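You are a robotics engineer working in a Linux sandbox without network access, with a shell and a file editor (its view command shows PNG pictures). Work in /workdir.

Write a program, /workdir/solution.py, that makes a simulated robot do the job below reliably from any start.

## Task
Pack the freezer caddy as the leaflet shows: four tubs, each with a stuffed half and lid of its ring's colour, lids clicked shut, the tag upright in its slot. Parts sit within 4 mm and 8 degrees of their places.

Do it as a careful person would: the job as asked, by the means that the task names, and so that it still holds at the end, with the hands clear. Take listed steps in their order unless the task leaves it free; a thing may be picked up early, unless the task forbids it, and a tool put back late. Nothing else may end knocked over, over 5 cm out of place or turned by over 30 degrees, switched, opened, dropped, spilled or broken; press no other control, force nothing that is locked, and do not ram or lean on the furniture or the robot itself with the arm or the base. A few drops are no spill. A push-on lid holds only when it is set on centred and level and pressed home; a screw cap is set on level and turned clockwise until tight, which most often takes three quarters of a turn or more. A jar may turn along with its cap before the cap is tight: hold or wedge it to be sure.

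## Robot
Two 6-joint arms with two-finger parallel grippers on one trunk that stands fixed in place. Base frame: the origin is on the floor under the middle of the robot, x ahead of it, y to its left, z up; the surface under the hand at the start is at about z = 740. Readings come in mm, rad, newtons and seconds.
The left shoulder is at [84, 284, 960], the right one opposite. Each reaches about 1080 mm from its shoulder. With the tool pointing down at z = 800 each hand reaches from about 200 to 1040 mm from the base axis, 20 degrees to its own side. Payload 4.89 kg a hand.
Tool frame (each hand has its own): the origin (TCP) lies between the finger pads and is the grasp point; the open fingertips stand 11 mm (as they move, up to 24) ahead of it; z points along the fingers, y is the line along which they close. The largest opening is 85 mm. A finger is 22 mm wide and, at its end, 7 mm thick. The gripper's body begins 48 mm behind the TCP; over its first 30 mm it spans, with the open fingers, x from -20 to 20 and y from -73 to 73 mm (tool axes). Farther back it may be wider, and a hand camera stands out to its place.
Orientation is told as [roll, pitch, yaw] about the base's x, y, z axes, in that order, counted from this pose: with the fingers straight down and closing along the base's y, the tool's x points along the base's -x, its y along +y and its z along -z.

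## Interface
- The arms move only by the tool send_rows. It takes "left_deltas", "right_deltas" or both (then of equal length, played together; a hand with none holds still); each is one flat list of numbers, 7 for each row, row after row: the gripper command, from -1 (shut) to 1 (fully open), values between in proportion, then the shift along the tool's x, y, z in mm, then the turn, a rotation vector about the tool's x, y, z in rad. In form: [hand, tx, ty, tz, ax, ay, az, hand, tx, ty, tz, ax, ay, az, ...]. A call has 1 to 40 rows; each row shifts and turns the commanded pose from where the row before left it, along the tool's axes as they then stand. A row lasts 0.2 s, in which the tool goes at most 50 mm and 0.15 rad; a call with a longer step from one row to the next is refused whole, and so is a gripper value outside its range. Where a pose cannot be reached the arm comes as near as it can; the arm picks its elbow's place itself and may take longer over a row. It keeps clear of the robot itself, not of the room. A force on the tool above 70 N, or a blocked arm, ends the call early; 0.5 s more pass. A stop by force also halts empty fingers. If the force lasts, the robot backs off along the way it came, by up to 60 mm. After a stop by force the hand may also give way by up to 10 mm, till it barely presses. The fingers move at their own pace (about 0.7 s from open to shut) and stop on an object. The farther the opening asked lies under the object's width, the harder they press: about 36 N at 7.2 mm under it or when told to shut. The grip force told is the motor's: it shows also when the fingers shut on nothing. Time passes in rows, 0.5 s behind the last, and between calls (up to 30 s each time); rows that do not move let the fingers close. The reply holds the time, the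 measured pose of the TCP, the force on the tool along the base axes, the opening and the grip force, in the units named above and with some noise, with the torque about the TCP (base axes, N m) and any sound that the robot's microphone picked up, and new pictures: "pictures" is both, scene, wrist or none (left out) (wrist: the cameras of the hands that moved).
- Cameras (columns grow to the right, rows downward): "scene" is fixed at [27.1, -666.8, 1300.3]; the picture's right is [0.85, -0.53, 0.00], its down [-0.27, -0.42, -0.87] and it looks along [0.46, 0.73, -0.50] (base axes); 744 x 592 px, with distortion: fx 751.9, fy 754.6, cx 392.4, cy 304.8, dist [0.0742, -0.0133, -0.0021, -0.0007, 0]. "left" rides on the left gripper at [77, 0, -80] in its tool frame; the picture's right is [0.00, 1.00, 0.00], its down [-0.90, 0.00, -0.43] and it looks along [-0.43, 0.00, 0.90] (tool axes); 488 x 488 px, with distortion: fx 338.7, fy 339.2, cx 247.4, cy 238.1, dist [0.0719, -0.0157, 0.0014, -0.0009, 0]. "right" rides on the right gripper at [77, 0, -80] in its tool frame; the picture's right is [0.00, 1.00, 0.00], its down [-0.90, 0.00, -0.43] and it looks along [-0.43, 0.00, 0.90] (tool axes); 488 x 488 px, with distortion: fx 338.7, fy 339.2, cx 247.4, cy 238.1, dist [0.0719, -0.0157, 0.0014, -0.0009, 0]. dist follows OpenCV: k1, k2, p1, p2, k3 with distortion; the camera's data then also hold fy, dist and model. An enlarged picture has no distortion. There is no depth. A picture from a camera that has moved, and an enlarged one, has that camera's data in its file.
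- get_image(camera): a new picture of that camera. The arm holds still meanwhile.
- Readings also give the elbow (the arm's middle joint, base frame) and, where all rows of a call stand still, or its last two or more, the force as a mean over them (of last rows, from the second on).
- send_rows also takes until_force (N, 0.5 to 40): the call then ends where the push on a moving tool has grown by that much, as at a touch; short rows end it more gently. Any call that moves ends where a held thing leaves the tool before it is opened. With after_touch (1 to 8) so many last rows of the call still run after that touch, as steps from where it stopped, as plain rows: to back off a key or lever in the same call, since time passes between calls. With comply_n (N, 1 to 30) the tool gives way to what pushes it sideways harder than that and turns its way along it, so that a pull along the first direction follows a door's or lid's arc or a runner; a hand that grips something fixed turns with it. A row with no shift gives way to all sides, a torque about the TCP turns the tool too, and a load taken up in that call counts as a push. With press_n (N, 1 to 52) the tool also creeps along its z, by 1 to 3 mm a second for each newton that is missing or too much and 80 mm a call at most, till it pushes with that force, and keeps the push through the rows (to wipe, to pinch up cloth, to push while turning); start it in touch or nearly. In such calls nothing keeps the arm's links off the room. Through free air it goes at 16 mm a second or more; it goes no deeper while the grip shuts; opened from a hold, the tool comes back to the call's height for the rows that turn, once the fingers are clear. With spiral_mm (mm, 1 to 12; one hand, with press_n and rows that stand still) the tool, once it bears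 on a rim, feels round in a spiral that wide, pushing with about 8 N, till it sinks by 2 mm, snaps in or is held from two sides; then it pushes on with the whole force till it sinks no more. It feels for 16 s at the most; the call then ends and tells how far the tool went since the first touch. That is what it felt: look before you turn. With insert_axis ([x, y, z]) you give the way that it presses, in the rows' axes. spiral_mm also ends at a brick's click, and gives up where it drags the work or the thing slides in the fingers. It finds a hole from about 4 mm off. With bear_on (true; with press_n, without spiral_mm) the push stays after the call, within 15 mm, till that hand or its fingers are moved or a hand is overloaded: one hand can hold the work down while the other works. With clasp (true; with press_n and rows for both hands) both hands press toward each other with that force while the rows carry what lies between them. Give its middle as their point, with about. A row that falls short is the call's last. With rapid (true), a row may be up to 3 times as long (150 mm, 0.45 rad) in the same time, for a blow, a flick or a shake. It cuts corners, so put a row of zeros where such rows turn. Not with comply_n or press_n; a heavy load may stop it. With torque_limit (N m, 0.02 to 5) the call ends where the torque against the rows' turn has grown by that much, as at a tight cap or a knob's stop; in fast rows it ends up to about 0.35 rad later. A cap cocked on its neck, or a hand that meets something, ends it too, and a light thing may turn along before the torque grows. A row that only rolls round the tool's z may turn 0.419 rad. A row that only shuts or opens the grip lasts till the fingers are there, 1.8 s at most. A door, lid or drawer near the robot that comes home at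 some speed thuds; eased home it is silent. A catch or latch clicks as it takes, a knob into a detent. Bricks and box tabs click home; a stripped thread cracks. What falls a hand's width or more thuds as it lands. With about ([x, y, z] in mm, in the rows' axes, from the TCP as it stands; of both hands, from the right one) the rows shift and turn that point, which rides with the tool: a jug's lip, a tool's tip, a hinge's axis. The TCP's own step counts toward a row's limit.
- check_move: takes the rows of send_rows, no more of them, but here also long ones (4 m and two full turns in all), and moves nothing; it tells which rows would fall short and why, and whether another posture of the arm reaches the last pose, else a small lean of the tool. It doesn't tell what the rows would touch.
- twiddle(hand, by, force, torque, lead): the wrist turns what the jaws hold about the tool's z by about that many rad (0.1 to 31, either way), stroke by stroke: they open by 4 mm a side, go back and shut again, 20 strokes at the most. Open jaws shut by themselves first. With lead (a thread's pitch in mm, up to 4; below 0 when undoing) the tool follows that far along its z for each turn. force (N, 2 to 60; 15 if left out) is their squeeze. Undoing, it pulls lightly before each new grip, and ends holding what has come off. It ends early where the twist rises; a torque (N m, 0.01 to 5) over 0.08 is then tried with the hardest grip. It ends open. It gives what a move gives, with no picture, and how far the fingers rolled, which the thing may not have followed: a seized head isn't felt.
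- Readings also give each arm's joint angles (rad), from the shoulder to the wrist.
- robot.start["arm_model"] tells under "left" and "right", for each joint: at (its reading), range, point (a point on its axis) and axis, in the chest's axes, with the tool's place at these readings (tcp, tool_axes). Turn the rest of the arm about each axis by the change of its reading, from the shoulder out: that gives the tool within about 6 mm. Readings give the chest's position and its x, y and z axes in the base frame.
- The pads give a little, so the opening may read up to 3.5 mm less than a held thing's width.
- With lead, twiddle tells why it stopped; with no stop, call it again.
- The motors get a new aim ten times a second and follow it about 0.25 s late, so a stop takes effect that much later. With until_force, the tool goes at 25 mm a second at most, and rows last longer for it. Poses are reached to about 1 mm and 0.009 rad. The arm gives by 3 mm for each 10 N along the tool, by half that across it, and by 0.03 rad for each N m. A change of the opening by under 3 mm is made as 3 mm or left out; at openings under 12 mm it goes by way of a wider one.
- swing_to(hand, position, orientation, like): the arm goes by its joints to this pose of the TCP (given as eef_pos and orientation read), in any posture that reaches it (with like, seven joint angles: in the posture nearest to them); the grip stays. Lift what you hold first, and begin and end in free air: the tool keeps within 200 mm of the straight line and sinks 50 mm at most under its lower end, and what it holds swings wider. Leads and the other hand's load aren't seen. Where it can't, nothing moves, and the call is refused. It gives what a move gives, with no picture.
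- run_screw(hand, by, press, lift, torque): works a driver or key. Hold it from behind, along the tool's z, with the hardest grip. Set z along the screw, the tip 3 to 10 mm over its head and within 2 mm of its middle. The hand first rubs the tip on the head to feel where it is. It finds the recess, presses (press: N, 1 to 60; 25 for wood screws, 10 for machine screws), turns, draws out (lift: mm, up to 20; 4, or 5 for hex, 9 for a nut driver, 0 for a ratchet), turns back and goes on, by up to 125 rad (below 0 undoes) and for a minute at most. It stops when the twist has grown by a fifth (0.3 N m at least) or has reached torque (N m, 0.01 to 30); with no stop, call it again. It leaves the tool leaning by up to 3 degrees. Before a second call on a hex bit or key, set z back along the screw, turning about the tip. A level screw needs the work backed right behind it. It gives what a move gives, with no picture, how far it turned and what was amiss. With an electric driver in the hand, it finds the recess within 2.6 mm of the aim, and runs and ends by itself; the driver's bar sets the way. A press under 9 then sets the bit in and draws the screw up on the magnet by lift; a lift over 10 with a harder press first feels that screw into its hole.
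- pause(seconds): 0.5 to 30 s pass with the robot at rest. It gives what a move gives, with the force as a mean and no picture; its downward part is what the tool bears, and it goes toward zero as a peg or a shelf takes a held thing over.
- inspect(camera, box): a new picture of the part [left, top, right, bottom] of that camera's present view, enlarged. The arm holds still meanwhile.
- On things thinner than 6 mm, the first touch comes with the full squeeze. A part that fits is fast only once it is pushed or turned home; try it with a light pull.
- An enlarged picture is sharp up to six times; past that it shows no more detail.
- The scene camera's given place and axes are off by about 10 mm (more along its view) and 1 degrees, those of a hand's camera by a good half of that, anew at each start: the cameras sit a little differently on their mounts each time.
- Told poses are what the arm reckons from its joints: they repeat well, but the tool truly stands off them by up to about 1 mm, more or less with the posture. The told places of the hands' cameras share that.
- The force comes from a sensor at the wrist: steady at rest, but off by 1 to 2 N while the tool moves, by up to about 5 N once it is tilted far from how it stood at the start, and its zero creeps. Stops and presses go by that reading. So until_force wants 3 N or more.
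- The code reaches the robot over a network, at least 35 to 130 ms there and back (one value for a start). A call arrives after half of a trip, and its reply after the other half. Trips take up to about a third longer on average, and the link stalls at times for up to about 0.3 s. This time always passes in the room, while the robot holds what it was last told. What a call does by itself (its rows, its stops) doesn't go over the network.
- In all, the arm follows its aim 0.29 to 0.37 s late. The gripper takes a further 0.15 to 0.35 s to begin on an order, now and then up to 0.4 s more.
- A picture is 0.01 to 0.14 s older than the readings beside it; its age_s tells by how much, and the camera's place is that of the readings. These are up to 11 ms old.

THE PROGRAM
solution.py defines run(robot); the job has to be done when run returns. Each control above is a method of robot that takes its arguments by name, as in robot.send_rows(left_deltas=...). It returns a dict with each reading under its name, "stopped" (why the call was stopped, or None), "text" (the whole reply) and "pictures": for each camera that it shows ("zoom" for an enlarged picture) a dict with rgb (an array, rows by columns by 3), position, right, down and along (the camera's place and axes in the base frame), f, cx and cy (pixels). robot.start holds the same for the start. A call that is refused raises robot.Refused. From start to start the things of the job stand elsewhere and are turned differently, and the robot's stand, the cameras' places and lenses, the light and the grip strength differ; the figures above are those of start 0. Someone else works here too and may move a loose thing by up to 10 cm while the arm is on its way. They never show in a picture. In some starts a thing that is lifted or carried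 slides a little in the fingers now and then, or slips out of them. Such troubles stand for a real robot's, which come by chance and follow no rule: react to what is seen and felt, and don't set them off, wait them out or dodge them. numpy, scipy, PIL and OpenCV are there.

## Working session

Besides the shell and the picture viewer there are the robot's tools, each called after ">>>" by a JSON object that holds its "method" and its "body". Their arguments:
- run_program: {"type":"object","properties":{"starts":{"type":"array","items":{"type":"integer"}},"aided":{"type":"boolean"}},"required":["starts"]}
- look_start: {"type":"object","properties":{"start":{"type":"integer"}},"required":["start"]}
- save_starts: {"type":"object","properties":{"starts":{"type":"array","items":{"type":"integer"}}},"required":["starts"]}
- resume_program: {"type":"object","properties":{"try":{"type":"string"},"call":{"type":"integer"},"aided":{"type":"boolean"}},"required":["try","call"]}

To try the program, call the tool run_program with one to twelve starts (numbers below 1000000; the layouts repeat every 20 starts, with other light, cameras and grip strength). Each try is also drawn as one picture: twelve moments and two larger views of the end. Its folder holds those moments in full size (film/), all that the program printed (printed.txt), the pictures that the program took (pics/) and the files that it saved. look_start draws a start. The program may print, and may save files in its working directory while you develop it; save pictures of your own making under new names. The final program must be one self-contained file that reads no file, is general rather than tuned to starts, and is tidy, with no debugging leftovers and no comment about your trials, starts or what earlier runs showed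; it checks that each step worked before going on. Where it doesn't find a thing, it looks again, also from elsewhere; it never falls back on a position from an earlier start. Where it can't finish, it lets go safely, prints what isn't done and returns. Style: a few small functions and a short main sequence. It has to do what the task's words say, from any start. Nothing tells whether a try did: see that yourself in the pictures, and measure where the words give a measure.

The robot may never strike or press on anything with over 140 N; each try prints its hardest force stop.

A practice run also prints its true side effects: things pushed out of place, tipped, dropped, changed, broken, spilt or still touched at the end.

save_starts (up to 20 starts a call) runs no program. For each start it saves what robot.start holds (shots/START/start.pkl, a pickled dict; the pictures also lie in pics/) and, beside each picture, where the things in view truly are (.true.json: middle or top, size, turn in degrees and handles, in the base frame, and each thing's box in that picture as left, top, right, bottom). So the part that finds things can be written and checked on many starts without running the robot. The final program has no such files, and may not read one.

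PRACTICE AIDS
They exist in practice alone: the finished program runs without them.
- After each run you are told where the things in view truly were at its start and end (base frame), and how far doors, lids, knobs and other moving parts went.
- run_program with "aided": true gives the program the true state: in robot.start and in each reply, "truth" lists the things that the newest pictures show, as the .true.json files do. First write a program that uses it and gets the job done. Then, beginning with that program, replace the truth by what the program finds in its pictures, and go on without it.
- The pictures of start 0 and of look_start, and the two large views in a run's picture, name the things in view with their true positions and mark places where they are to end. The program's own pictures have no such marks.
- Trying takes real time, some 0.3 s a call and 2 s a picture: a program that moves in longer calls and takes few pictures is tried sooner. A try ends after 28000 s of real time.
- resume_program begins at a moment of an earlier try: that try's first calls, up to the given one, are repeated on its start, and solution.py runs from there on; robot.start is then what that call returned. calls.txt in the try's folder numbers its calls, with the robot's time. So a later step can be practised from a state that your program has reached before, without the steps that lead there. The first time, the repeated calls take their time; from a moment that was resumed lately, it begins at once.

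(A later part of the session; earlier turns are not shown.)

>>> {"method": "run_program", "body": {"starts": [103,105,106,107,108,109,110,111,112,114,119,121]}}

```text
start 103: the program ran to its end; ended at 518 s after 393 calls; force stops 0; side effects: none; picture: runs/015_start103/film.png
truly, at the start (base frame, mm): freezer caddy middle [604.0, 124.0, 753.0], turned 94.0 degrees; freezer tub middle [650.0, 509.0, 770.0], turned -81.0 degrees; red stuffed half middle [427.0, 489.0, 763.0], turned 17.0 degrees; freezer tub middle [670.0, 387.0, 770.0], turned -81.0 degrees; orange stuffed half middle [471.0, -114.0, 763.0], turned -1.0 degrees; freezer tub middle [532.0, 490.0, 770.0], turned -81.0 degrees; orange stuffed half middle [452.0, 335.0, 763.0], turned 0.0 degrees; freezer tub middle [552.0, 367.0, 770.0], turned -81.0 degrees; red stuffed half middle [483.0, -261.0, 763.0], turned 10.0 degrees; freezer tag middle [481.0, -187.0, 772.0], turned 5.0 degrees; red tub lid middle [695.0, -106.0, 759.0], turned -85.0 degrees; orange tub lid middle [575.0, -117.0, 759.0], turned -85.0 degrees; orange tub lid middle [586.0, -240.0, 759.0], turned -85.0 degrees; red tub lid middle [706.0, -230.0, 759.0], turned -85.0 degrees; grey lid tray middle [593.0, -177.0, 749.0], turned -85.0 degrees; blue tub tray middle [554.0, 431.0, 746.0], turned -81.0 degrees
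truly, at the end (base frame, mm): freezer caddy middle [604.0, 124.0, 753.0], turned 94.0 degrees; freezer tub middle [649.0, 70.0, 771.0], turned -67.0 degrees; freezer tub middle [640.0, 181.0, 771.0], turned -81.0 degrees; freezer tub middle [540.0, 63.0, 771.0], turned -66.0 degrees; orange stuffed half middle [533.0, 172.0, 768.0], turned -86.0 degrees; freezer tub middle [533.0, 173.0, 771.0], turned -80.0 degrees; freezer tag middle [715.0, 132.0, 776.0], turned 94.0 degrees; red tub lid middle [640.0, 181.0, 805.0], turned -85.0 degrees; orange tub lid middle [533.0, 173.0, 805.0], turned -84.0 degrees; orange tub lid middle [649.0, 70.0, 805.0], turned -85.0 degrees; red tub lid middle [540.0, 63.0, 805.0], turned -85.0 degrees; grey lid tray middle [593.0, -177.0, 749.0], turned -85.0 degrees
The caddy is packed.

start 105: the program ran to its end; ended at 514 s after 408 calls; force stops 0; side effects: none; picture: runs/015_start105/film.png
truly, at the start (base frame, mm): freezer caddy middle [541.0, 68.0, 753.0], turned -88.0 degrees; freezer tub middle [652.0, 467.0, 770.0], turned -79.0 degrees; red stuffed half middle [429.0, 441.0, 763.0], turned 19.0 degrees; freezer tub middle [690.0, 319.0, 770.0], turned -124.0 degrees; orange stuffed half middle [458.0, -181.0, 763.0], turned 1.0 degrees; freezer tub middle [534.0, 445.0, 770.0], turned -79.0 degrees; orange stuffed half middle [458.0, 288.0, 763.0], turned 2.0 degrees; freezer tub middle [557.0, 323.0, 770.0], turned -79.0 degrees; red stuffed half middle [453.0, -340.0, 764.0], turned -17.0 degrees; freezer tag middle [470.0, -254.0, 772.0], turned 7.0 degrees; red tub lid middle [681.0, -166.0, 759.0], turned -83.0 degrees; orange tub lid middle [562.0, -180.0, 759.0], turned -83.0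 degrees; orange tub lid middle [577.0, -303.0, 759.0], turned -83.0 degrees; red tub lid middle [696.0, -289.0, 759.0], turned -83.0 degrees; grey lid tray middle [581.0, -240.0, 749.0], turned -83.0 degrees; blue tub tray middle [558.0, 386.0, 746.0], turned -79.0 degrees
truly, at the end (base frame, mm): freezer caddy middle [541.0, 68.0, 753.0], turned -88.0 degrees; freezer tub middle [500.0, 122.0, 771.0], turned -82.0 degrees; red stuffed half middle [607.0, 127.0, 768.0], turned -89.0 degrees; freezer tub middle [503.0, 11.0, 771.0], turned -124.0 degrees; freezer tub middle [607.0, 127.0, 771.0], turned -79.0 degrees; freezer tub middle [612.0, 15.0, 771.0], turned -80.0 degrees; freezer tag middle [430.0, 65.0, 776.0], turned 92.0 degrees; red tub lid middle [503.0, 11.0, 805.0], turned -83.0 degrees; orange tub lid middle [612.0, 15.0, 805.0], turned -83.0 degrees; orange tub lid middle [500.0, 122.0, 805.0], turned -83.0 degrees; red tub lid middle [607.0, 127.0, 805.0], turned -80.0 degrees; blue tub tray middle [558.0, 386.0, 746.0], turned -79.0 degrees; grey lid tray middle [581.0, -240.0, 749.0], turned -83.0 degrees
Missed the tub; looking again.
The caddy is packed.

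start 106: the program ran to its end; ended at 501 s after 401 calls; force stops 0; side effects: none; picture: runs/015_start106/film.png
truly, at the start (base frame, mm): freezer caddy middle [611.0, 135.0, 753.0], turned -77.0 degrees; freezer tub middle [739.0, 530.0, 770.0], turned -90.0 degrees; red stuffed half middle [515.0, 548.0, 763.0], turned 8.0 degrees; freezer tub middle [738.0, 406.0, 770.0], turned -90.0 degrees; orange stuffed half middle [508.0, -123.0, 763.0], turned -1.0 degrees; freezer tub middle [619.0, 531.0, 770.0], turned -90.0 degrees; orange stuffed half middle [514.0, 392.0, 763.0], turned -9.0 degrees; freezer tub middle [618.0, 407.0, 770.0], turned -90.0 degrees; red stuffed half middle [522.0, -271.0, 763.0], turned 10.0 degrees; freezer tag middle [519.0, -197.0, 772.0], turned 5.0 degrees; red tub lid middle [732.0, -114.0, 759.0], turned -85.0 degrees; orange tub lid middle [613.0, -126.0, 759.0], turned -85.0 degrees; orange tub lid middle [625.0, -249.0, 759.0], turned -85.0 degrees; red tub lid middle [744.0, -238.0, 759.0], turned -85.0 degrees; blue tub tray middle [630.0, 469.0, 746.0], turned -90.0 degrees; grey lid tray middle [631.0, -186.0, 749.0], turned -85.0 degrees
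truly, at the end (base frame, mm): freezer caddy middle [612.0, 135.0, 753.0], turned -77.0 degrees; freezer tub middle [559.0, 180.0, 771.0], turned -89.0 degrees; red stuffed half middle [666.0, 202.0, 768.0], turned -77.0 degrees; freezer tub middle [585.0, 74.0, 771.0], turned -91.0 degrees; freezer tub middle [692.0, 98.0, 771.0], turned -91.0 degrees; orange stuffed half middle [691.0, 97.0, 768.0], turned -76.0 degrees; freezer tub middle [665.0, 204.0, 771.0], turned -62.0 degrees; freezer tag middle [503.0, 110.0, 776.0], turned 103.0 degrees; red tub lid middle [665.0, 204.0, 805.0], turned -84.0 degrees; orange tub lid middle [692.0, 98.0, 805.0], turned -84.0 degrees; orange tub lid middle [559.0, 180.0, 805.0], turned -85.0 degrees; red tub lid middle [585.0, 74.0, 805.0], turned -84.0 degrees; blue tub tray middle [630.0, 469.0, 746.0], turned -90.0 degrees; grey lid tray middle [631.0, -186.0, 749.0], turned -85.0 degrees
The caddy is packed.

start 107: the program ran to its end; ended at 504 s after 397 calls; force stops 0; side effects: none; picture: runs/015_start107/film.png
truly, at the start (base frame, mm): freezer caddy middle [516.0, 223.0, 753.0], turned -93.0 degrees; freezer tub middle [642.0, 562.0, 770.0], turned -93.0 degrees; red stuffed half middle [419.0, 590.0, 763.0], turned 5.0 degrees; freezer tub middle [635.0, 438.0, 770.0], turned -93.0 degrees; orange stuffed half middle [429.0, -60.0, 763.0], turned -5.0 degrees; freezer tub middle [522.0, 568.0, 770.0], turned -93.0 degrees; orange stuffed half middle [411.0, 434.0, 763.0], turned -12.0 degrees; freezer tub middle [516.0, 445.0, 770.0], turned -93.0 degrees; red stuffed half middle [406.0, -229.0, 763.0], turned 88.0 degrees; freezer tag middle [434.0, -134.0, 772.0], turned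 1.0 degrees; red tub lid middle [654.0, -69.0, 759.0], turned -89.0 degrees; orange tub lid middle [534.0, -71.0, 759.0], turned -89.0 degrees; orange tub lid middle [535.0, -195.0, 759.0], turned -89.0 degrees; red tub lid middle [655.0, -193.0, 759.0], turned -89.0 degrees; blue tub tray middle [531.0, 506.0, 746.0], turned -93.0 degrees; grey lid tray middle [546.0, -133.0, 749.0], turned -89.0 degrees
truly, at the end (base frame, mm): freezer caddy middle [516.0, 223.0, 753.0], turned -93.0 degrees; freezer tub middle [474.0, 170.0, 771.0], turned -93.0 degrees; red stuffed half middle [587.0, 274.0, 768.0], turned -93.0 degrees; freezer tub middle [479.0, 282.0, 771.0], turned -65.0 degrees; freezer tub middle [580.0, 164.0, 771.0], turned -93.0 degrees; freezer tub middle [587.0, 275.0, 771.0], turned -65.0 degrees; freezer tag middle [406.0, 230.0, 776.0], turned 87.0 degrees; red tub lid middle [587.0, 275.0, 805.0], turned -89.0 degrees; orange tub lid middle [580.0, 164.0, 805.0], turned -89.0 degrees; orange tub lid middle [479.0, 282.0, 805.0], turned -89.0 degrees; red tub lid middle [474.0, 170.0, 805.0], turned -89.0 degrees; grey lid tray middle [546.0, -133.0, 749.0], turned -89.0 degrees
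The caddy is packed.

start 108: the program ran to its end; ended at 527 s after 414 calls; force stops 0; side effects: none; picture: runs/015_start108/film.png
truly, at the start (base frame, mm): freezer caddy middle [591.0, 162.0, 753.0], turned -84.0 degrees; freezer tub middle [644.0, 553.0, 770.0], turned -79.0 degrees; red stuffed half middle [421.0, 525.0, 763.0], turned 19.0 degrees; freezer tub middle [681.0, 407.0, 770.0], turned -106.0 degrees; orange stuffed half middle [461.0, -127.0, 763.0], turned -1.0 degrees; freezer tub middle [527.0, 530.0, 770.0], turned -79.0 degrees; orange stuffed half middle [452.0, 372.0, 763.0], turned 2.0 degrees; freezer tub middle [551.0, 408.0, 770.0], turned -79.0 degrees; red stuffed half middle [474.0, -275.0, 763.0], turned 10.0 degrees; freezer tag middle [471.0, -200.0, 772.0], turned 5.0 degrees; red tub lid middle [685.0, -119.0, 759.0], turned -85.0 degrees; orange tub lid middle [565.0, -130.0, 759.0], turned -85.0 degrees; orange tub lid middle [577.0, -253.0, 759.0], turned -85.0 degrees; red tub lid middle [696.0, -243.0, 759.0], turned -85.0 degrees; blue tub tray middle [550.0, 471.0, 746.0], turned -79.0 degrees; grey lid tray middle [583.0, -190.0, 749.0], turned -85.0 degrees
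truly, at the end (base frame, mm): freezer caddy middle [591.0, 162.0, 753.0], turned -84.0 degrees; freezer tub middle [547.0, 215.0, 771.0], turned -79.0 degrees; red stuffed half middle [655.0, 225.0, 768.0], turned -83.0 degrees; freezer tub middle [559.0, 104.0, 771.0], turned -108.0 degrees; freezer tub middle [654.0, 226.0, 771.0], turned -78.0 degrees; freezer tub middle [665.0, 116.0, 771.0], turned -78.0 degrees; freezer tag middle [481.0, 152.0, 776.0], turned 96.0 degrees; red tub lid middle [654.0, 226.0, 805.0], turned -85.0 degrees; orange tub lid middle [665.0, 116.0, 805.0], turned -84.0 degrees; orange tub lid middle [547.0, 215.0, 805.0], turned -84.0 degrees; red tub lid middle [559.0, 104.0, 805.0], turned -85.0 degrees; grey lid tray middle [583.0, -190.0, 749.0], turned -85.0 degrees
Missed the half; looking again.
The caddy is packed.

start 109: the program ran to its end; ended at 525 s after 379 calls; force stops 0; side effects: none; picture: runs/015_start109/film.png
truly, at the start (base frame, mm): freezer caddy middle [561.0, 12.0, 753.0], turned -90.0 degrees; freezer tub middle [689.0, 421.0, 770.0], turned 63.0 degrees; red stuffed half middle [454.0, 433.0, 763.0], turned 6.0 degrees; freezer tub middle [675.0, 287.0, 770.0], turned -92.0 degrees; orange stuffed half middle [454.0, -238.0, 763.0], turned 2.0 degrees; freezer tub middle [558.0, 414.0, 770.0], turned -92.0 degrees; orange stuffed half middle [450.0, 277.0, 763.0], turned -11.0 degrees; freezer tub middle [555.0, 290.0, 770.0], turned -92.0 degrees; red stuffed half middle [475.0, -385.0, 763.0], turned 13.0 degrees; freezer tag middle [469.0, -311.0, 772.0], turned 8.0 degrees; red tub lid middle [677.0, -217.0, 759.0], turned -82.0 degrees; orange tub lid middle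 [559.0, -235.0, 759.0], turned -82.0 degrees; orange tub lid middle [577.0, -358.0, 759.0], turned -82.0 degrees; red tub lid middle [695.0, -340.0, 759.0], turned -82.0 degrees; grey lid tray middle [579.0, -295.0, 749.0], turned -82.0 degrees; blue tub tray middle [568.0, 352.0, 746.0], turned -92.0 degrees
truly, at the end (base frame, mm): freezer caddy middle [561.0, 12.0, 753.0], turned -90.0 degrees; freezer tub middle [520.0, -44.0, 771.0], turned 65.0 degrees; red stuffed half middle [628.0, 66.0, 768.0], turned -89.0 degrees; freezer tub middle [519.0, 67.0, 771.0], turned -91.0 degrees; orange stuffed half middle [518.0, 67.0, 768.0], turned 89.0 degrees; freezer tub middle [628.0, -43.0, 771.0], turned -92.0 degrees; orange stuffed half middle [628.0, -44.0, 768.0], turned -91.0 degrees; freezer tub middle [628.0, 67.0, 771.0], turned -63.0 degrees; red stuffed half middle [520.0, -45.0, 768.0], turned 91.0 degrees; freezer tag middle [449.0, 12.0, 776.0], turned 90.0 degrees; red tub lid middle [520.0, -44.0, 805.0], turned -81.0 degrees; orange tub lid middle [519.0, 67.0, 805.0], turned -81.0 degrees; orange tub lid middle [628.0, -43.0, 805.0], turned -81.0 degrees; red tub lid middle [628.0, 67.0, 805.0], turned -81.0 degrees; blue tub tray middle [568.0, 352.0, 746.0], turned -92.0 degrees; grey lid tray middle [579.0, -295.0, 749.0], turned -82.0 degrees
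The caddy is packed.

start 110: the program ran to its end; ended at 488 s after 378 calls; force stops 0; side effects: none; picture: runs/015_start110/film.png
truly, at the start (base frame, mm): freezer caddy middle [435.0, 47.0, 753.0], turned -94.0 degrees; freezer tub middle [563.0, 441.0, 770.0], turned -83.0 degrees; red stuffed half middle [338.0, 431.0, 763.0], turned 15.0 degrees; freezer tub middle [577.0, 318.0, 770.0], turned -83.0 degrees; orange stuffed half middle [375.0, -202.0, 763.0], turned -2.0 degrees; freezer tub middle [443.0, 427.0, 770.0], turned -83.0 degrees; orange stuffed half middle [356.0, 276.0, 763.0], turned -2.0 degrees; freezer tub middle [458.0, 304.0, 770.0], turned -83.0 degrees; red stuffed half middle [385.0, -350.0, 763.0], turned 9.0 degrees; freezer tag middle [384.0, -276.0, 772.0], turned 4.0 degrees; red tub lid middle [600.0, -201.0, 759.0], turned -86.0 degrees; orange tub lid middle [480.0, -208.0, 759.0], turned -86.0 degrees; orange tub lid middle [488.0, -332.0, 759.0], turned -86.0 degrees; red tub lid middle [608.0, -324.0, 759.0], turned -86.0 degrees; freezer leaflet middle [799.0, 46.0, 873.0], turned -85.0 degrees; blue tub tray middle [463.0, 367.0, 746.0], turned -83.0 degrees
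truly, at the end (base frame, mm): freezer caddy middle [435.0, 47.0, 753.0], turned -94.0 degrees; freezer tub middle [398.0, 104.0, 771.0], turned -83.0 degrees; red stuffed half middle [507.0, 96.0, 768.0], turned -95.0 degrees; freezer tub middle [392.0, -4.0, 771.0], turned -84.0 degrees; freezer tub middle [507.0, 96.0, 771.0], turned -82.0 degrees; freezer tub middle [501.0, -14.0, 771.0], turned -85.0 degrees; freezer tag middle [325.0, 57.0, 776.0], turned 85.0 degrees; red tub lid middle [392.0, -4.0, 805.0], turned -87.0 degrees; orange tub lid middle [501.0, -14.0, 805.0], turned -87.0 degrees; orange tub lid middle [398.0, 104.0, 805.0], turned -87.0 degrees; red tub lid middle [507.0, 96.0, 805.0], turned -87.0 degrees; grey lid tray middle [496.0, -269.0, 749.0], turned -86.0 degrees; blue tub tray middle [463.0, 367.0, 746.0], turned -83.0 degrees
The caddy is packed.

start 111: the program ran to its end; ended at 576 s after 404 calls; force stops 0; side effects: none; picture: runs/015_start111/film.png
truly, at the start (base frame, mm): freezer caddy middle [540.0, 34.0, 753.0], turned -83.0 degrees; freezer tub middle [659.0, 390.0, 770.0], turned -87.0 degrees; red stuffed half middle [434.0, 394.0, 763.0], turned 11.0 degrees; freezer tub middle [665.0, 266.0, 770.0], turned -87.0 degrees; orange stuffed half middle [468.0, -203.0, 763.0], turned 0.0 degrees; freezer tub middle [539.0, 383.0, 770.0], turned -87.0 degrees; orange stuffed half middle [443.0, 238.0, 763.0], turned -6.0 degrees; freezer tub middle [545.0, 260.0, 770.0], turned -87.0 degrees; red stuffed half middle [483.0, -351.0, 763.0], turned 11.0 degrees; freezer tag middle [479.0, -277.0, 772.0], turned 6.0 degrees; red tub lid middle [692.0, -193.0, 759.0], turned -84.0 degrees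; orange tub lid middle [572.0, -205.0, 759.0], turned -84.0 degrees; orange tub lid middle [585.0, -328.0, 759.0], turned -84.0 degrees; red tub lid middle [704.0, -316.0, 759.0], turned -84.0 degrees; grey lid tray middle [591.0, -265.0, 749.0], turned -84.0 degrees; blue tub tray middle [554.0, 322.0, 746.0], turned -87.0 degrees
truly, at the end (base frame, mm): freezer caddy middle [540.0, 34.0, 753.0], turned -83.0 degrees; freezer tub middle [508.0, -25.0, 771.0], turned -88.0 degrees; red stuffed half middle [602.0, 98.0, 768.0], turned -82.0 degrees; freezer tub middle [494.0, 85.0, 771.0], turned -57.0 degrees; orange stuffed half middle [494.0, 85.0, 768.0], turned 97.0 degrees; freezer tub middle [601.0, 98.0, 771.0], turned -83.0 degrees; orange stuffed half middle [615.0, -14.0, 768.0], turned -82.0 degrees; freezer tub middle [615.0, -13.0, 771.0], turned -88.0 degrees; red stuffed half middle [508.0, -25.0, 768.0], turned 97.0 degrees; freezer tag middle [431.0, 21.0, 776.0], turned 97.0 degrees; red tub lid middle [508.0, -25.0, 805.0], turned -84.0 degrees; orange tub lid middle [494.0, 85.0, 805.0], turned -84.0 degrees; orange tub lid middle [615.0, -13.0, 805.0], turned -84.0 degrees; red tub lid middle [601.0, 98.0, 805.0], turned -84.0 degrees; grey lid tray middle [591.0, -265.0, 749.0], turned -84.0 degrees
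The tag did not go home; trying again.
The tag did not go home; trying again.
Missed the tub; looking again.
The caddy is packed.

start 112: the program ran to its end; ended at 526 s after 400 calls; force stops 0; side effects: none; picture: runs/015_start112/film.png
truly, at the start (base frame, mm): freezer caddy middle [585.0, 137.0, 753.0], turned 94.0 degrees; freezer tub middle [647.0, 535.0, 770.0], turned -78.0 degrees; red stuffed half middle [424.0, 505.0, 763.0], turned 20.0 degrees; freezer tub middle [672.0, 414.0, 770.0], turned -78.0 degrees; orange stuffed half middle [476.0, -103.0, 763.0], turned -2.0 degrees; freezer tub middle [529.0, 510.0, 770.0], turned -78.0 degrees; orange stuffed half middle [456.0, 352.0, 763.0], turned 3.0 degrees; freezer tub middle [555.0, 389.0, 770.0], turned -78.0 degrees; red stuffed half middle [485.0, -250.0, 763.0], turned 9.0 degrees; freezer tag middle [484.0, -176.0, 772.0], turned 4.0 degrees; red tub lid middle [700.0, -101.0, 759.0], turned -86.0 degrees; orange tub lid middle [580.0, -108.0, 759.0], turned -86.0 degrees; orange tub lid middle [588.0, -232.0, 759.0], turned -86.0 degrees; red tub lid middle [708.0, -224.0, 759.0], turned -86.0 degrees; blue tub tray middle [554.0, 452.0, 746.0], turned -78.0 degrees; grey lid tray middle [596.0, -169.0, 749.0], turned -86.0 degrees
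truly, at the end (base frame, mm): freezer caddy middle [586.0, 137.0, 753.0], turned 94.0 degrees; freezer tub middle [629.0, 85.0, 771.0], turned -65.0 degrees; freezer tub middle [621.0, 196.0, 771.0], turned -78.0 degrees; freezer tub middle [522.0, 77.0, 771.0], turned -64.0 degrees; orange stuffed half middle [514.0, 189.0, 768.0], turned -85.0 degrees; freezer tub middle [514.0, 189.0, 771.0], turned -78.0 degrees; freezer tag middle [696.0, 144.0, 776.0], turned 94.0 degrees; red tub lid middle [621.0, 196.0, 805.0], turned -86.0 degrees; orange tub lid middle [514.0, 189.0, 805.0], turned -86.0 degrees; orange tub lid middle [629.0, 85.0, 805.0], turned -86.0 degrees; red tub lid middle [522.0, 77.0, 805.0], turned -86.0 degrees; blue tub tray middle [554.0, 452.0, 746.0], turned -78.0 degrees; grey lid tray middle [596.0, -169.0, 749.0], turned -86.0 degrees
The caddy is packed.

start 114: the program ran to its end; ended at 496 s after 376 calls; force stops 0; side effects: none; picture: runs/015_start114/film.png
truly, at the start (base frame, mm): freezer caddy middle [559.0, 61.0, 753.0], turned 80.0 degrees; freezer tub middle [662.0, 424.0, 770.0], turned -89.0 degrees; red stuffed half middle [438.0, 437.0, 763.0], turned 9.0 degrees; freezer tub middle [679.0, 272.0, 770.0], turned -177.0 degrees; orange stuffed half middle [481.0, -160.0, 763.0], turned -5.0 degrees; freezer tub middle [542.0, 422.0, 770.0], turned -89.0 degrees; orange stuffed half middle [440.0, 281.0, 763.0], turned -8.0 degrees; freezer tub middle [544.0, 298.0, 770.0], turned -89.0 degrees; red stuffed half middle [468.0, -340.0, 763.0], turned -161.0 degrees; freezer tag middle [486.0, -234.0, 772.0], turned 1.0 degrees; red tub lid middle [705.0, -168.0, 759.0], turned -89.0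 degrees; orange tub lid middle [585.0, -171.0, 759.0], turned -89.0 degrees; orange tub lid middle [587.0, -295.0, 759.0], turned -89.0 degrees; red tub lid middle [707.0, -292.0, 759.0], turned -89.0 degrees; grey lid tray middle [598.0, -232.0, 749.0], turned -89.0 degrees; blue tub tray middle [555.0, 360.0, 746.0], turned -89.0 degrees
truly, at the end (base frame, mm): freezer caddy middle [559.0, 61.0, 753.0], turned 80.0 degrees; freezer tub middle [589.0, -2.0, 771.0], turned -90.0 degrees; red stuffed half middle [484.0, 17.0, 768.0], turned -100.0 degrees; freezer tub middle [607.0, 106.0, 771.0], turned -174.0 degrees; orange stuffed half middle [588.0, -2.0, 768.0], turned 79.0 degrees; freezer tub middle [484.0, 18.0, 771.0], turned -62.0 degrees; orange stuffed half middle [502.0, 125.0, 768.0], turned -101.0 degrees; freezer tub middle [502.0, 126.0, 771.0], turned -89.0 degrees; red stuffed half middle [607.0, 107.0, 768.0], turned -99.0 degrees; freezer tag middle [668.0, 41.0, 776.0], turned 80.0 degrees; red tub lid middle [607.0, 106.0, 805.0], turned -89.0 degrees; orange tub lid middle [589.0, -2.0, 805.0], turned -89.0 degrees; orange tub lid middle [502.0, 126.0, 805.0], turned -89.0 degrees; red tub lid middle [484.0, 18.0, 805.0], turned -89.0 degrees; blue tub tray middle [555.0, 360.0, 746.0], turned -89.0 degrees
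The caddy is packed.

start 119: the program ran to its end; ended at 553 s after 391 calls; force stops 0; side effects: none; picture: runs/015_start119/film.png
truly, at the start (base frame, mm): freezer caddy middle [523.0, 37.0, 753.0], turned -90.0 degrees; freezer tub middle [555.0, 434.0, 770.0], turned 41.0 degrees; red stuffed half middle [333.0, 402.0, 763.0], turned 15.0 degrees; freezer tub middle [591.0, 264.0, 770.0], turned 125.0 degrees; orange stuffed half middle [372.0, -199.0, 763.0], turned -4.0 degrees; freezer tub middle [438.0, 398.0, 770.0], turned -83.0 degrees; orange stuffed half middle [351.0, 247.0, 763.0], turned -2.0 degrees; freezer tub middle [452.0, 275.0, 770.0], turned -83.0 degrees; red stuffed half middle [378.0, -347.0, 763.0], turned 7.0 degrees; freezer tag middle [379.0, -273.0, 772.0], turned 2.0 degrees; red tub lid middle [597.0, -203.0, 759.0], turned -88.0 degrees; orange tub lid middle [477.0, -207.0, 759.0], turned -88.0 degrees; orange tub lid middle [481.0, -331.0, 759.0], turned -88.0 degrees; red tub lid middle [601.0, -326.0, 759.0], turned -88.0 degrees; grey lid tray middle [491.0, -269.0, 749.0], turned -88.0 degrees; blue tub tray middle [457.0, 338.0, 746.0], turned -83.0 degrees
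truly, at the end (base frame, mm): freezer caddy middle [523.0, 38.0, 753.0], turned -90.0 degrees; freezer tub middle [485.0, 94.0, 771.0], turned 40.0 degrees; red stuffed half middle [593.0, 93.0, 768.0], turned -90.0 degrees; freezer tub middle [483.0, -17.0, 771.0], turned 123.0 degrees; orange stuffed half middle [485.0, 94.0, 768.0], turned 89.0 degrees; freezer tub middle [593.0, 93.0, 771.0], turned -80.0 degrees; orange stuffed half middle [593.0, -18.0, 768.0], turned -90.0 degrees; freezer tub middle [593.0, -17.0, 771.0], turned -87.0 degrees; red stuffed half middle [483.0, -16.0, 768.0], turned 90.0 degrees; freezer tag middle [413.0, 39.0, 776.0], turned 90.0 degrees; red tub lid middle [483.0, -17.0, 805.0], turned -88.0 degrees; orange tub lid middle [593.0, -17.0, 805.0], turned -88.0 degrees; orange tub lid middle [485.0, 94.0, 805.0], turned -88.0 degrees; red tub lid middle [593.0, 93.0, 805.0], turned -88.0 degrees
Missed the tub; looking again.
The caddy is packed.

start 121: the program ran to its end; ended at 492 s after 386 calls; force stops 0; side effects: none; picture: runs/015_start121/film.png
truly, at the start (base frame, mm): freezer caddy middle [602.0, -21.0, 753.0], turned -85.0 degrees; freezer tub middle [682.0, 323.0, 770.0], turned -90.0 degrees; red stuffed half middle [458.0, 341.0, 763.0], turned 8.0 degrees; freezer tub middle [681.0, 199.0, 770.0], turned -90.0 degrees; orange stuffed half middle [476.0, -252.0, 763.0], turned -2.0 degrees; freezer tub middle [562.0, 324.0, 770.0], turned -90.0 degrees; orange stuffed half middle [456.0, 185.0, 763.0], turned -9.0 degrees; freezer tub middle [561.0, 200.0, 770.0], turned -90.0 degrees; red stuffed half middle [485.0, -400.0, 763.0], turned 9.0 degrees; freezer tag middle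 [484.0, -326.0, 772.0], turned 4.0 degrees; red tub lid middle [700.0, -250.0, 759.0], turned -86.0 degrees; orange tub lid middle [580.0, -258.0, 759.0], turned -86.0 degrees; orange tub lid middle [588.0, -382.0, 759.0], turned -86.0 degrees; red tub lid middle [708.0, -374.0, 759.0], turned -86.0 degrees; blue tub tray middle [573.0, 262.0, 746.0], turned -90.0 degrees; grey lid tray middle [596.0, -319.0, 749.0], turned -86.0 degrees
truly, at the end (base frame, mm): freezer caddy middle [602.0, -21.0, 753.0], turned -85.0 degrees; freezer tub middle [567.0, -80.0, 771.0], turned -91.0 degrees; red stuffed half middle [665.0, 38.0, 768.0], turned -87.0 degrees; freezer tub middle [558.0, 30.0, 771.0], turned -62.0 degrees; freezer tub middle [674.0, -71.0, 771.0], turned -90.0 degrees; orange stuffed half middle [674.0, -70.0, 768.0], turned -85.0 degrees; freezer tub middle [665.0, 39.0, 771.0], turned -62.0 degrees; freezer tag middle [491.0, -29.0, 776.0], turned 94.0 degrees; red tub lid middle [567.0, -80.0, 805.0], turned -86.0 degrees; orange tub lid middle [674.0, -70.0, 805.0], turned -86.0 degrees; orange tub lid middle [558.0, 30.0, 805.0], turned -86.0 degrees; red tub lid middle [665.0, 39.0, 805.0], turned -86.0 degrees
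The caddy is packed.
```

```bash
cd /workdir; ls runs/015_start111; python3 summ.py runs/015_start* | grep -v MOUNT | cut -c1-260
```

```text
calls.txt
data.pkl
film
film.png
log.txt
pics
printed.txt
solution.py
== runs/015_start103
  min q: pick1/tag=0.92 pick2/tag=0.43 aim/caddy=0.53 examine/tag=0.97 pick1/tub=0.89 pick2/tub=0.51 examine/tub=0.81 pick1/half=0.99 pick2/half=0.73 aim/tub=0.66 line_up/half=0.86 examine/half=0.95 pick1/lid=1.0 pick2/lid=0.83 line_up/lid=0.65 examine/lid=0.7
  end: ta:0.2/0 tu:1.4 tu:1.1 tu:1.7 tu:0.4 ha:2.4/-1 tu:1.9 ha:1.7/-0 tu:0.8 ha:2.2/-1 tu:1.3 ha:0.1/-0 tu:0.8 li:0.8 li:1.0 li:2.0 li:0.6 ta:0.6/0 li:0.6 li:1.0 li:1.9 li:0.4 snaps 4 touches 13
  half grip 3.3 5.2
   31: pick2 tag d[-6.0, -0.2, 0.0] 0.4 q0.43
   406: >>> The caddy is packed.
== runs/015_start105
  min q: pick1/tag=0.92 pick2/tag=0.4 aim/caddy=0.47 examine/tag=0.97 pick1/tub=0.87 pick2/tub=-0.0 examine/tub=0.88 pick1/half=0.98 pick2/half=0.75 aim/tub=0.66 line_up/half=0.94 examine/half=0.95 pick1/lid=1.0 pick2/lid=0.81 line_up/lid=0.58 examine/lid=0.69
  end: ta:1.1/-0 tu:0.9 tu:0.1 tu:0.7 tu:1.2 ha:1.2/-1 tu:1.1 ha:0.5/1 tu:0.2 ha:2.0/2 tu:1.4 ha:2.5/0 tu:1.3 li:1.1 li:1.2 li:1.1 li:0.9 ta:1.2/0 li:1.0 li:1.6 li:0.9 li:1.1 snaps 4 touches 13
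  half grip 4.5 6.2
   121: pick2 tub d[-6.3, 0.1, 0.0] 0.0 q-0.0
   122: >>> Missed the tub; looking again.
   198: line_up half d[-0.1, 0.4, -2.7] -5.6 q0.95
   427: >>> The caddy is packed.
== runs/015_start106
  min q: pick1/tag=0.94 pick2/tag=0.38 aim/caddy=0.51 examine/tag=0.97 pick1/tub=0.89 pick2/tub=0.44 examine/tub=0.9 pick1/half=0.98 pick2/half=0.71 aim/tub=0.62 line_up/half=0.92 examine/half=0.92 pick1/lid=1.0 pick2/lid=0.82 line_up/lid=0.57 examine/lid=0.75
  end: ta:0.1/0 tu:0.2 tu:1.1 tu:0.5 tu:0.9 ha:0.7/1 tu:0.6 ha:0.5/0 tu:1.0 ha:0.6/-0 tu:1.3 ha:1.0/0 tu:1.3 li:0.3 li:2.5 li:0.6 li:1.6 ta:0.4/0 li:0.3 li:2.3 li:0.4 li:1.6 snaps 4 touches 13
  half grip 3.7 5.8
   419: >>> The caddy is packed.
== runs/015_start107
  min q: pick1/tag=0.93 pick2/tag=0.51 aim/caddy=0.52 examine/tag=0.97 pick1/tub=0.88 pick2/tub=0.46 examine/tub=0.84 pick1/half=1.0 pick2/half=0.78 aim/tub=0.64 line_up/half=0.93 examine/half=0.88 pick1/lid=1.0 pick2/lid=0.81 line_up/lid=0.55 examine/lid=0.61
  end: ta:1.3/-0 tu:0.6 tu:0.8 tu:1.4 tu:0.6 ha:0.4/-1 tu:0.4 ha:2.1/-0 tu:1.4 ha:3.0/-0 tu:2.4 ha:1.5/-0 tu:1.0 li:1.0 li:1.2 li:2.3 li:0.7 ta:1.4/-0 li:0.9 li:1.5 li:2.3 li:0.6 snaps 4 touches 13
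  half grip 3.4 5.3
   415: >>> The caddy is packed.
== runs/015_start108
  min q: pick1/tag=0.88 pick2/tag=0.27 aim/caddy=0.49 examine/tag=0.82 pick1/tub=0.86 pick2/tub=0.38 examine/tub=0.86 pick1/half=0.1 pick2/half=0.7 aim/tub=0.56 line_up/half=0.94 examine/half=0.91 pick1/lid=1.0 pick2/lid=0.82 line_up/lid=0.56 examine/lid=0.73
  end: ta:1.0/-1 tu:1.4 tu:0.3 tu:1.3 tu:1.0 ha:1.3/1 tu:1.5 ha:1.2/0 tu:0.5 ha:1.8/0 tu:1.5 ha:2.1/1 tu:1.4 li:2.3 li:1.3 li:2.5 li:2.5 ta:1.1/-0 li:2.1 li:1.7 li:2.0 li:2.2 snaps 4 touches 14
  half grip 2.4 7.3
   183: l 228.8 grip<pick [420.9, 526.7, 785.9] [0.003, 0.003, 0.333 ...  op 50.3 7.0 ['stopped in row 2 (left hand): the held thing left the tool; the comman']
   205: pick1 half d[5.0, 3.5, 0.0] 5.7 q0.1
   206: >>> Missed the half; looking again.
   432: >>> The caddy is packed.
== runs/015_start109
  min q: pick1/tag=0.93 pick2/tag=0.42 aim/caddy=0.55 examine/tag=0.97 pick1/tub=0.88 pick2/tub=0.51 examine/tub=0.88 pick1/half=0.99 pick2/half=0.71 aim/tub=0.64 line_up/half=0.79 examine/half=0.93 pick1/lid=1.0 pick2/lid=0.81 line_up/lid=0.54 examine/lid=0.7
  end: ta:0.6/-0 tu:1.4 tu:1.3 tu:0.1 tu:1.6 ha:2.7/1 tu:1.2 ha:2.5/-0 tu:1.7 ha:1.5/-0 tu:0.9 ha:2.7/0 tu:1.6 li:0.7 li:0.5 li:1.2 li:0.6 ta:0.4/-0 li:0.4 li:0.7 li:0.9 li:0.7 snaps 4 touches 13
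  half grip 3.0 4.0
   31: pick2 tag d[-6.0, -0.8, 0.0] -0.0 q0.42
   395: >>> The caddy is packed.
== runs/015_start110
  min q: pick1/tag=0.91 pick2/tag=0.45 aim/caddy=0.48 examine/tag=0.96 pick1/tub=0.85 pick2/tub=0.47 examine/tub=0.84 pick1/half=0.99 pick2/half=0.68 aim/tub=0.68 line_up/half=0.94 examine/half=0.94 pick1/lid=1.0 pick2/lid=0.82 line_up/lid=0.53 examine/lid=0.6
  end: ta:1.1/-0 tu:0.4 tu:0.8 tu:1.0 tu:1.1 ha:1.6/-0 tu:1.2 ha:1.5/-0 tu:0.7 ha:1.6/1 tu:1.3 ha:1.6/-0 tu:1.6 li:0.6 li:3.2 li:1.4 li:1.9 ta:1.3/-0 li:0.7 li:3.2 li:1.6 li:1.8 snaps 4 touches 13
  half grip 3.2 5.0
   28: pick1 tag d[5.0, 0.2, 0.0] -0.3 q0.91
   31: pick2 tag d[-5.0, -0.2, 0.0] 0.4 q0.45
   398: >>> The caddy is packed.
== runs/015_start111
  min q: pick1/tag=0.92 pick2/tag=0.42 aim/caddy=0.53 examine/tag=0.84 pick1/tub=0.87 pick2/tub=0.5 examine/tub=0.86 pick1/half=0.98 pick2/half=0.7 aim/tub=0.66 line_up/half=0.93 examine/half=0.94 pick1/lid=1.0 pick2/lid=0.81 line_up/lid=0.58 examine/lid=0.7
  end: ta:1.0/0 tu:1.6 tu:0.6 tu:0.5 tu:0.7 ha:0.6/1 tu:1.5 ha:1.3/1 tu:0.3 ha:0.7/1 tu:0.7 ha:1.1/0 tu:1.2 li:2.7 li:1.8 li:1.5 li:0.9 ta:1.2/0 li:2.4 li:1.6 li:1.1 li:0.9 snaps 4 touches 17
  half grip 3.8 5.1
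   28: pick1 tag d[3.3, 0.4, 0.0] -0.7 q0.92
   32: pick2 tag d[-6.1, -0.2, 0.0] 0.5 q0.42
   42: >>> The tag did not go home; trying again.
   50: >>> The tag did not go home; trying again.
   85: l 130.3 lower<pick [540.5, 428.8, 817.6] [-0.096, 0.003, 0.0 ...  op 24.0 0.5 ['stopped in row 6 (left hand): the force on the tool changed by as much']
   86: >>> Missed the tub; looking again.
   433: >>> The caddy is packed.
== runs/015_start112
  min q: pick1/tag=0.94 pick2/tag=0.49 aim/caddy=0.57 examine/tag=0.97 pick1/tub=0.88 pick2/tub=0.53 examine/tub=0.82 pick1/half=0.98 pick2/half=0.74 aim/tub=0.6 line_up/half=0.94 examine/half=0.95 pick1/lid=1.0 pick2/lid=0.8 line_up/lid=0.66 examine/lid=0.68
  end: ta:0.2/-0 tu:0.4 tu:1.4 tu:0.7 tu:0.7 ha:1.7/0 tu:0.8 ha:1.1/1 tu:1.8 ha:0.1/-0 tu:0.4 ha:1.2/0 tu:1.0 li:1.5 li:1.5 li:1.2 li:1.5 ta:0.4/-0 li:1.4 li:1.8 li:0.9 li:1.5 snaps 4 touches 13
  half grip 2.5 5.6
   181: l 235.9 grip<pick [424.6, 504.1, 785.0] [0.0, -0.007, 0.363] ...  op 59.2 0.0 ['stopped in row 2 (left hand): the held thing left the tool; the comman']
   274: line_up half d[-0.4, 0.1, -1.9] -3.5 q0.99
   413: >>> The caddy is packed.
== runs/015_start114
  min q: pick1/tag=0.9 pick2/tag=0.46 aim/caddy=0.58 examine/tag=0.83 pick1/tub=0.9 pick2/tub=0.48 examine/tub=0.84 pick1/half=0.99 pick2/half=0.79 aim/tub=0.56 line_up/half=0.83 examine/half=0.91 pick1/lid=1.0 pick2/lid=0.81 line_up/lid=0.7 examine/lid=0.67
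  end: ta:0.3/0 tu:0.5 tu:1.0 tu:1.2 tu:2.0 ha:2.5/-1 tu:1.3 ha:2.4/-2 tu:0.9 ha:2.3/0 tu:1.1 ha:1.9/1 tu:1.4 li:0.4 li:0.7 li:0.7 li:2.2 ta:0.5/0 li:0.3 li:1.0 li:0.9 li:2.2 snaps 4 touches 13
  half grip 2.7 3.7
   225: r 293.4 grip<pick [481.1, -160.0, 786.0] [-0.002, 0.002, -0. ...  op 51.2 3.9 ['stopped in row 2 (right hand): the held thing left the tool; the comma']
   389: >>> The caddy is packed.
== runs/015_start119
  min q: pick1/tag=0.95 pick2/tag=0.46 aim/caddy=0.47 examine/tag=0.97 pick1/tub=0.08 pick2/tub=0.49 examine/tub=0.91 pick1/half=0.97 pick2/half=0.7 aim/tub=0.68 line_up/half=0.94 examine/half=0.91 pick1/lid=1.0 pick2/lid=0.82 line_up/lid=0.49 examine/lid=0.7
  end: ta:0.6/0 tu:1.0 tu:2.5 tu:1.7 tu:0.9 ha:1.0/0 tu:0.8 ha:2.0/1 tu:2.0 ha:1.9/0 tu:2.0 ha:0.6/1 tu:0.9 li:2.2 li:4.0 li:2.6 li:1.3 ta:1.0/0 li:2.5 li:4.0 li:2.7 li:1.2 snaps 4 touches 13
  half grip 1.6 5.2
   31: pick2 tag d[-5.0, -0.5, 0.0] -0.5 q0.46
   126: >>> Missed the tub; looking again.
   189: l 247.6 grip<pick [334.9, 403.4, 786.2] [0.002, -0.001, 0.27 ...  op 51.5 2.0 ['stopped in row 2 (left hand): the held thing left the tool; the comman']
   332: aim tub d[2.8, 1.2, 0.0] 0.0 q0.68
   416: >>> The caddy is packed.
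== runs/015_start121
  min q: pick1/tag=0.93 pick2/tag=0.44 aim/caddy=0.56 examine/tag=0.97 pick1/tub=0.83 pick2/tub=0.54 examine/tub=0.91 pick1/half=0.98 pick2/half=0.7 aim/tub=0.64 line_up/half=0.87 examine/half=0.92 pick1/lid=1.0 pick2/lid=0.82 line_up/lid=0.59 examine/lid=0.68
  end: ta:1.0/-1 tu:0.8 tu:0.9 tu:1.3 tu:0.6 ha:1.8/-2 tu:0.7 ha:1.0/-0 tu:0.9 ha:0.7/-0 tu:0.4 ha:1.1/0 tu:0.6 li:0.6 li:0.5 li:1.0 li:1.4 ta:0.7/-1 li:0.8 li:0.6 li:1.2 li:1.5 snaps 4 touches 13
  half grip 3.8 6.0
   404: >>> The caddy is packed.
```

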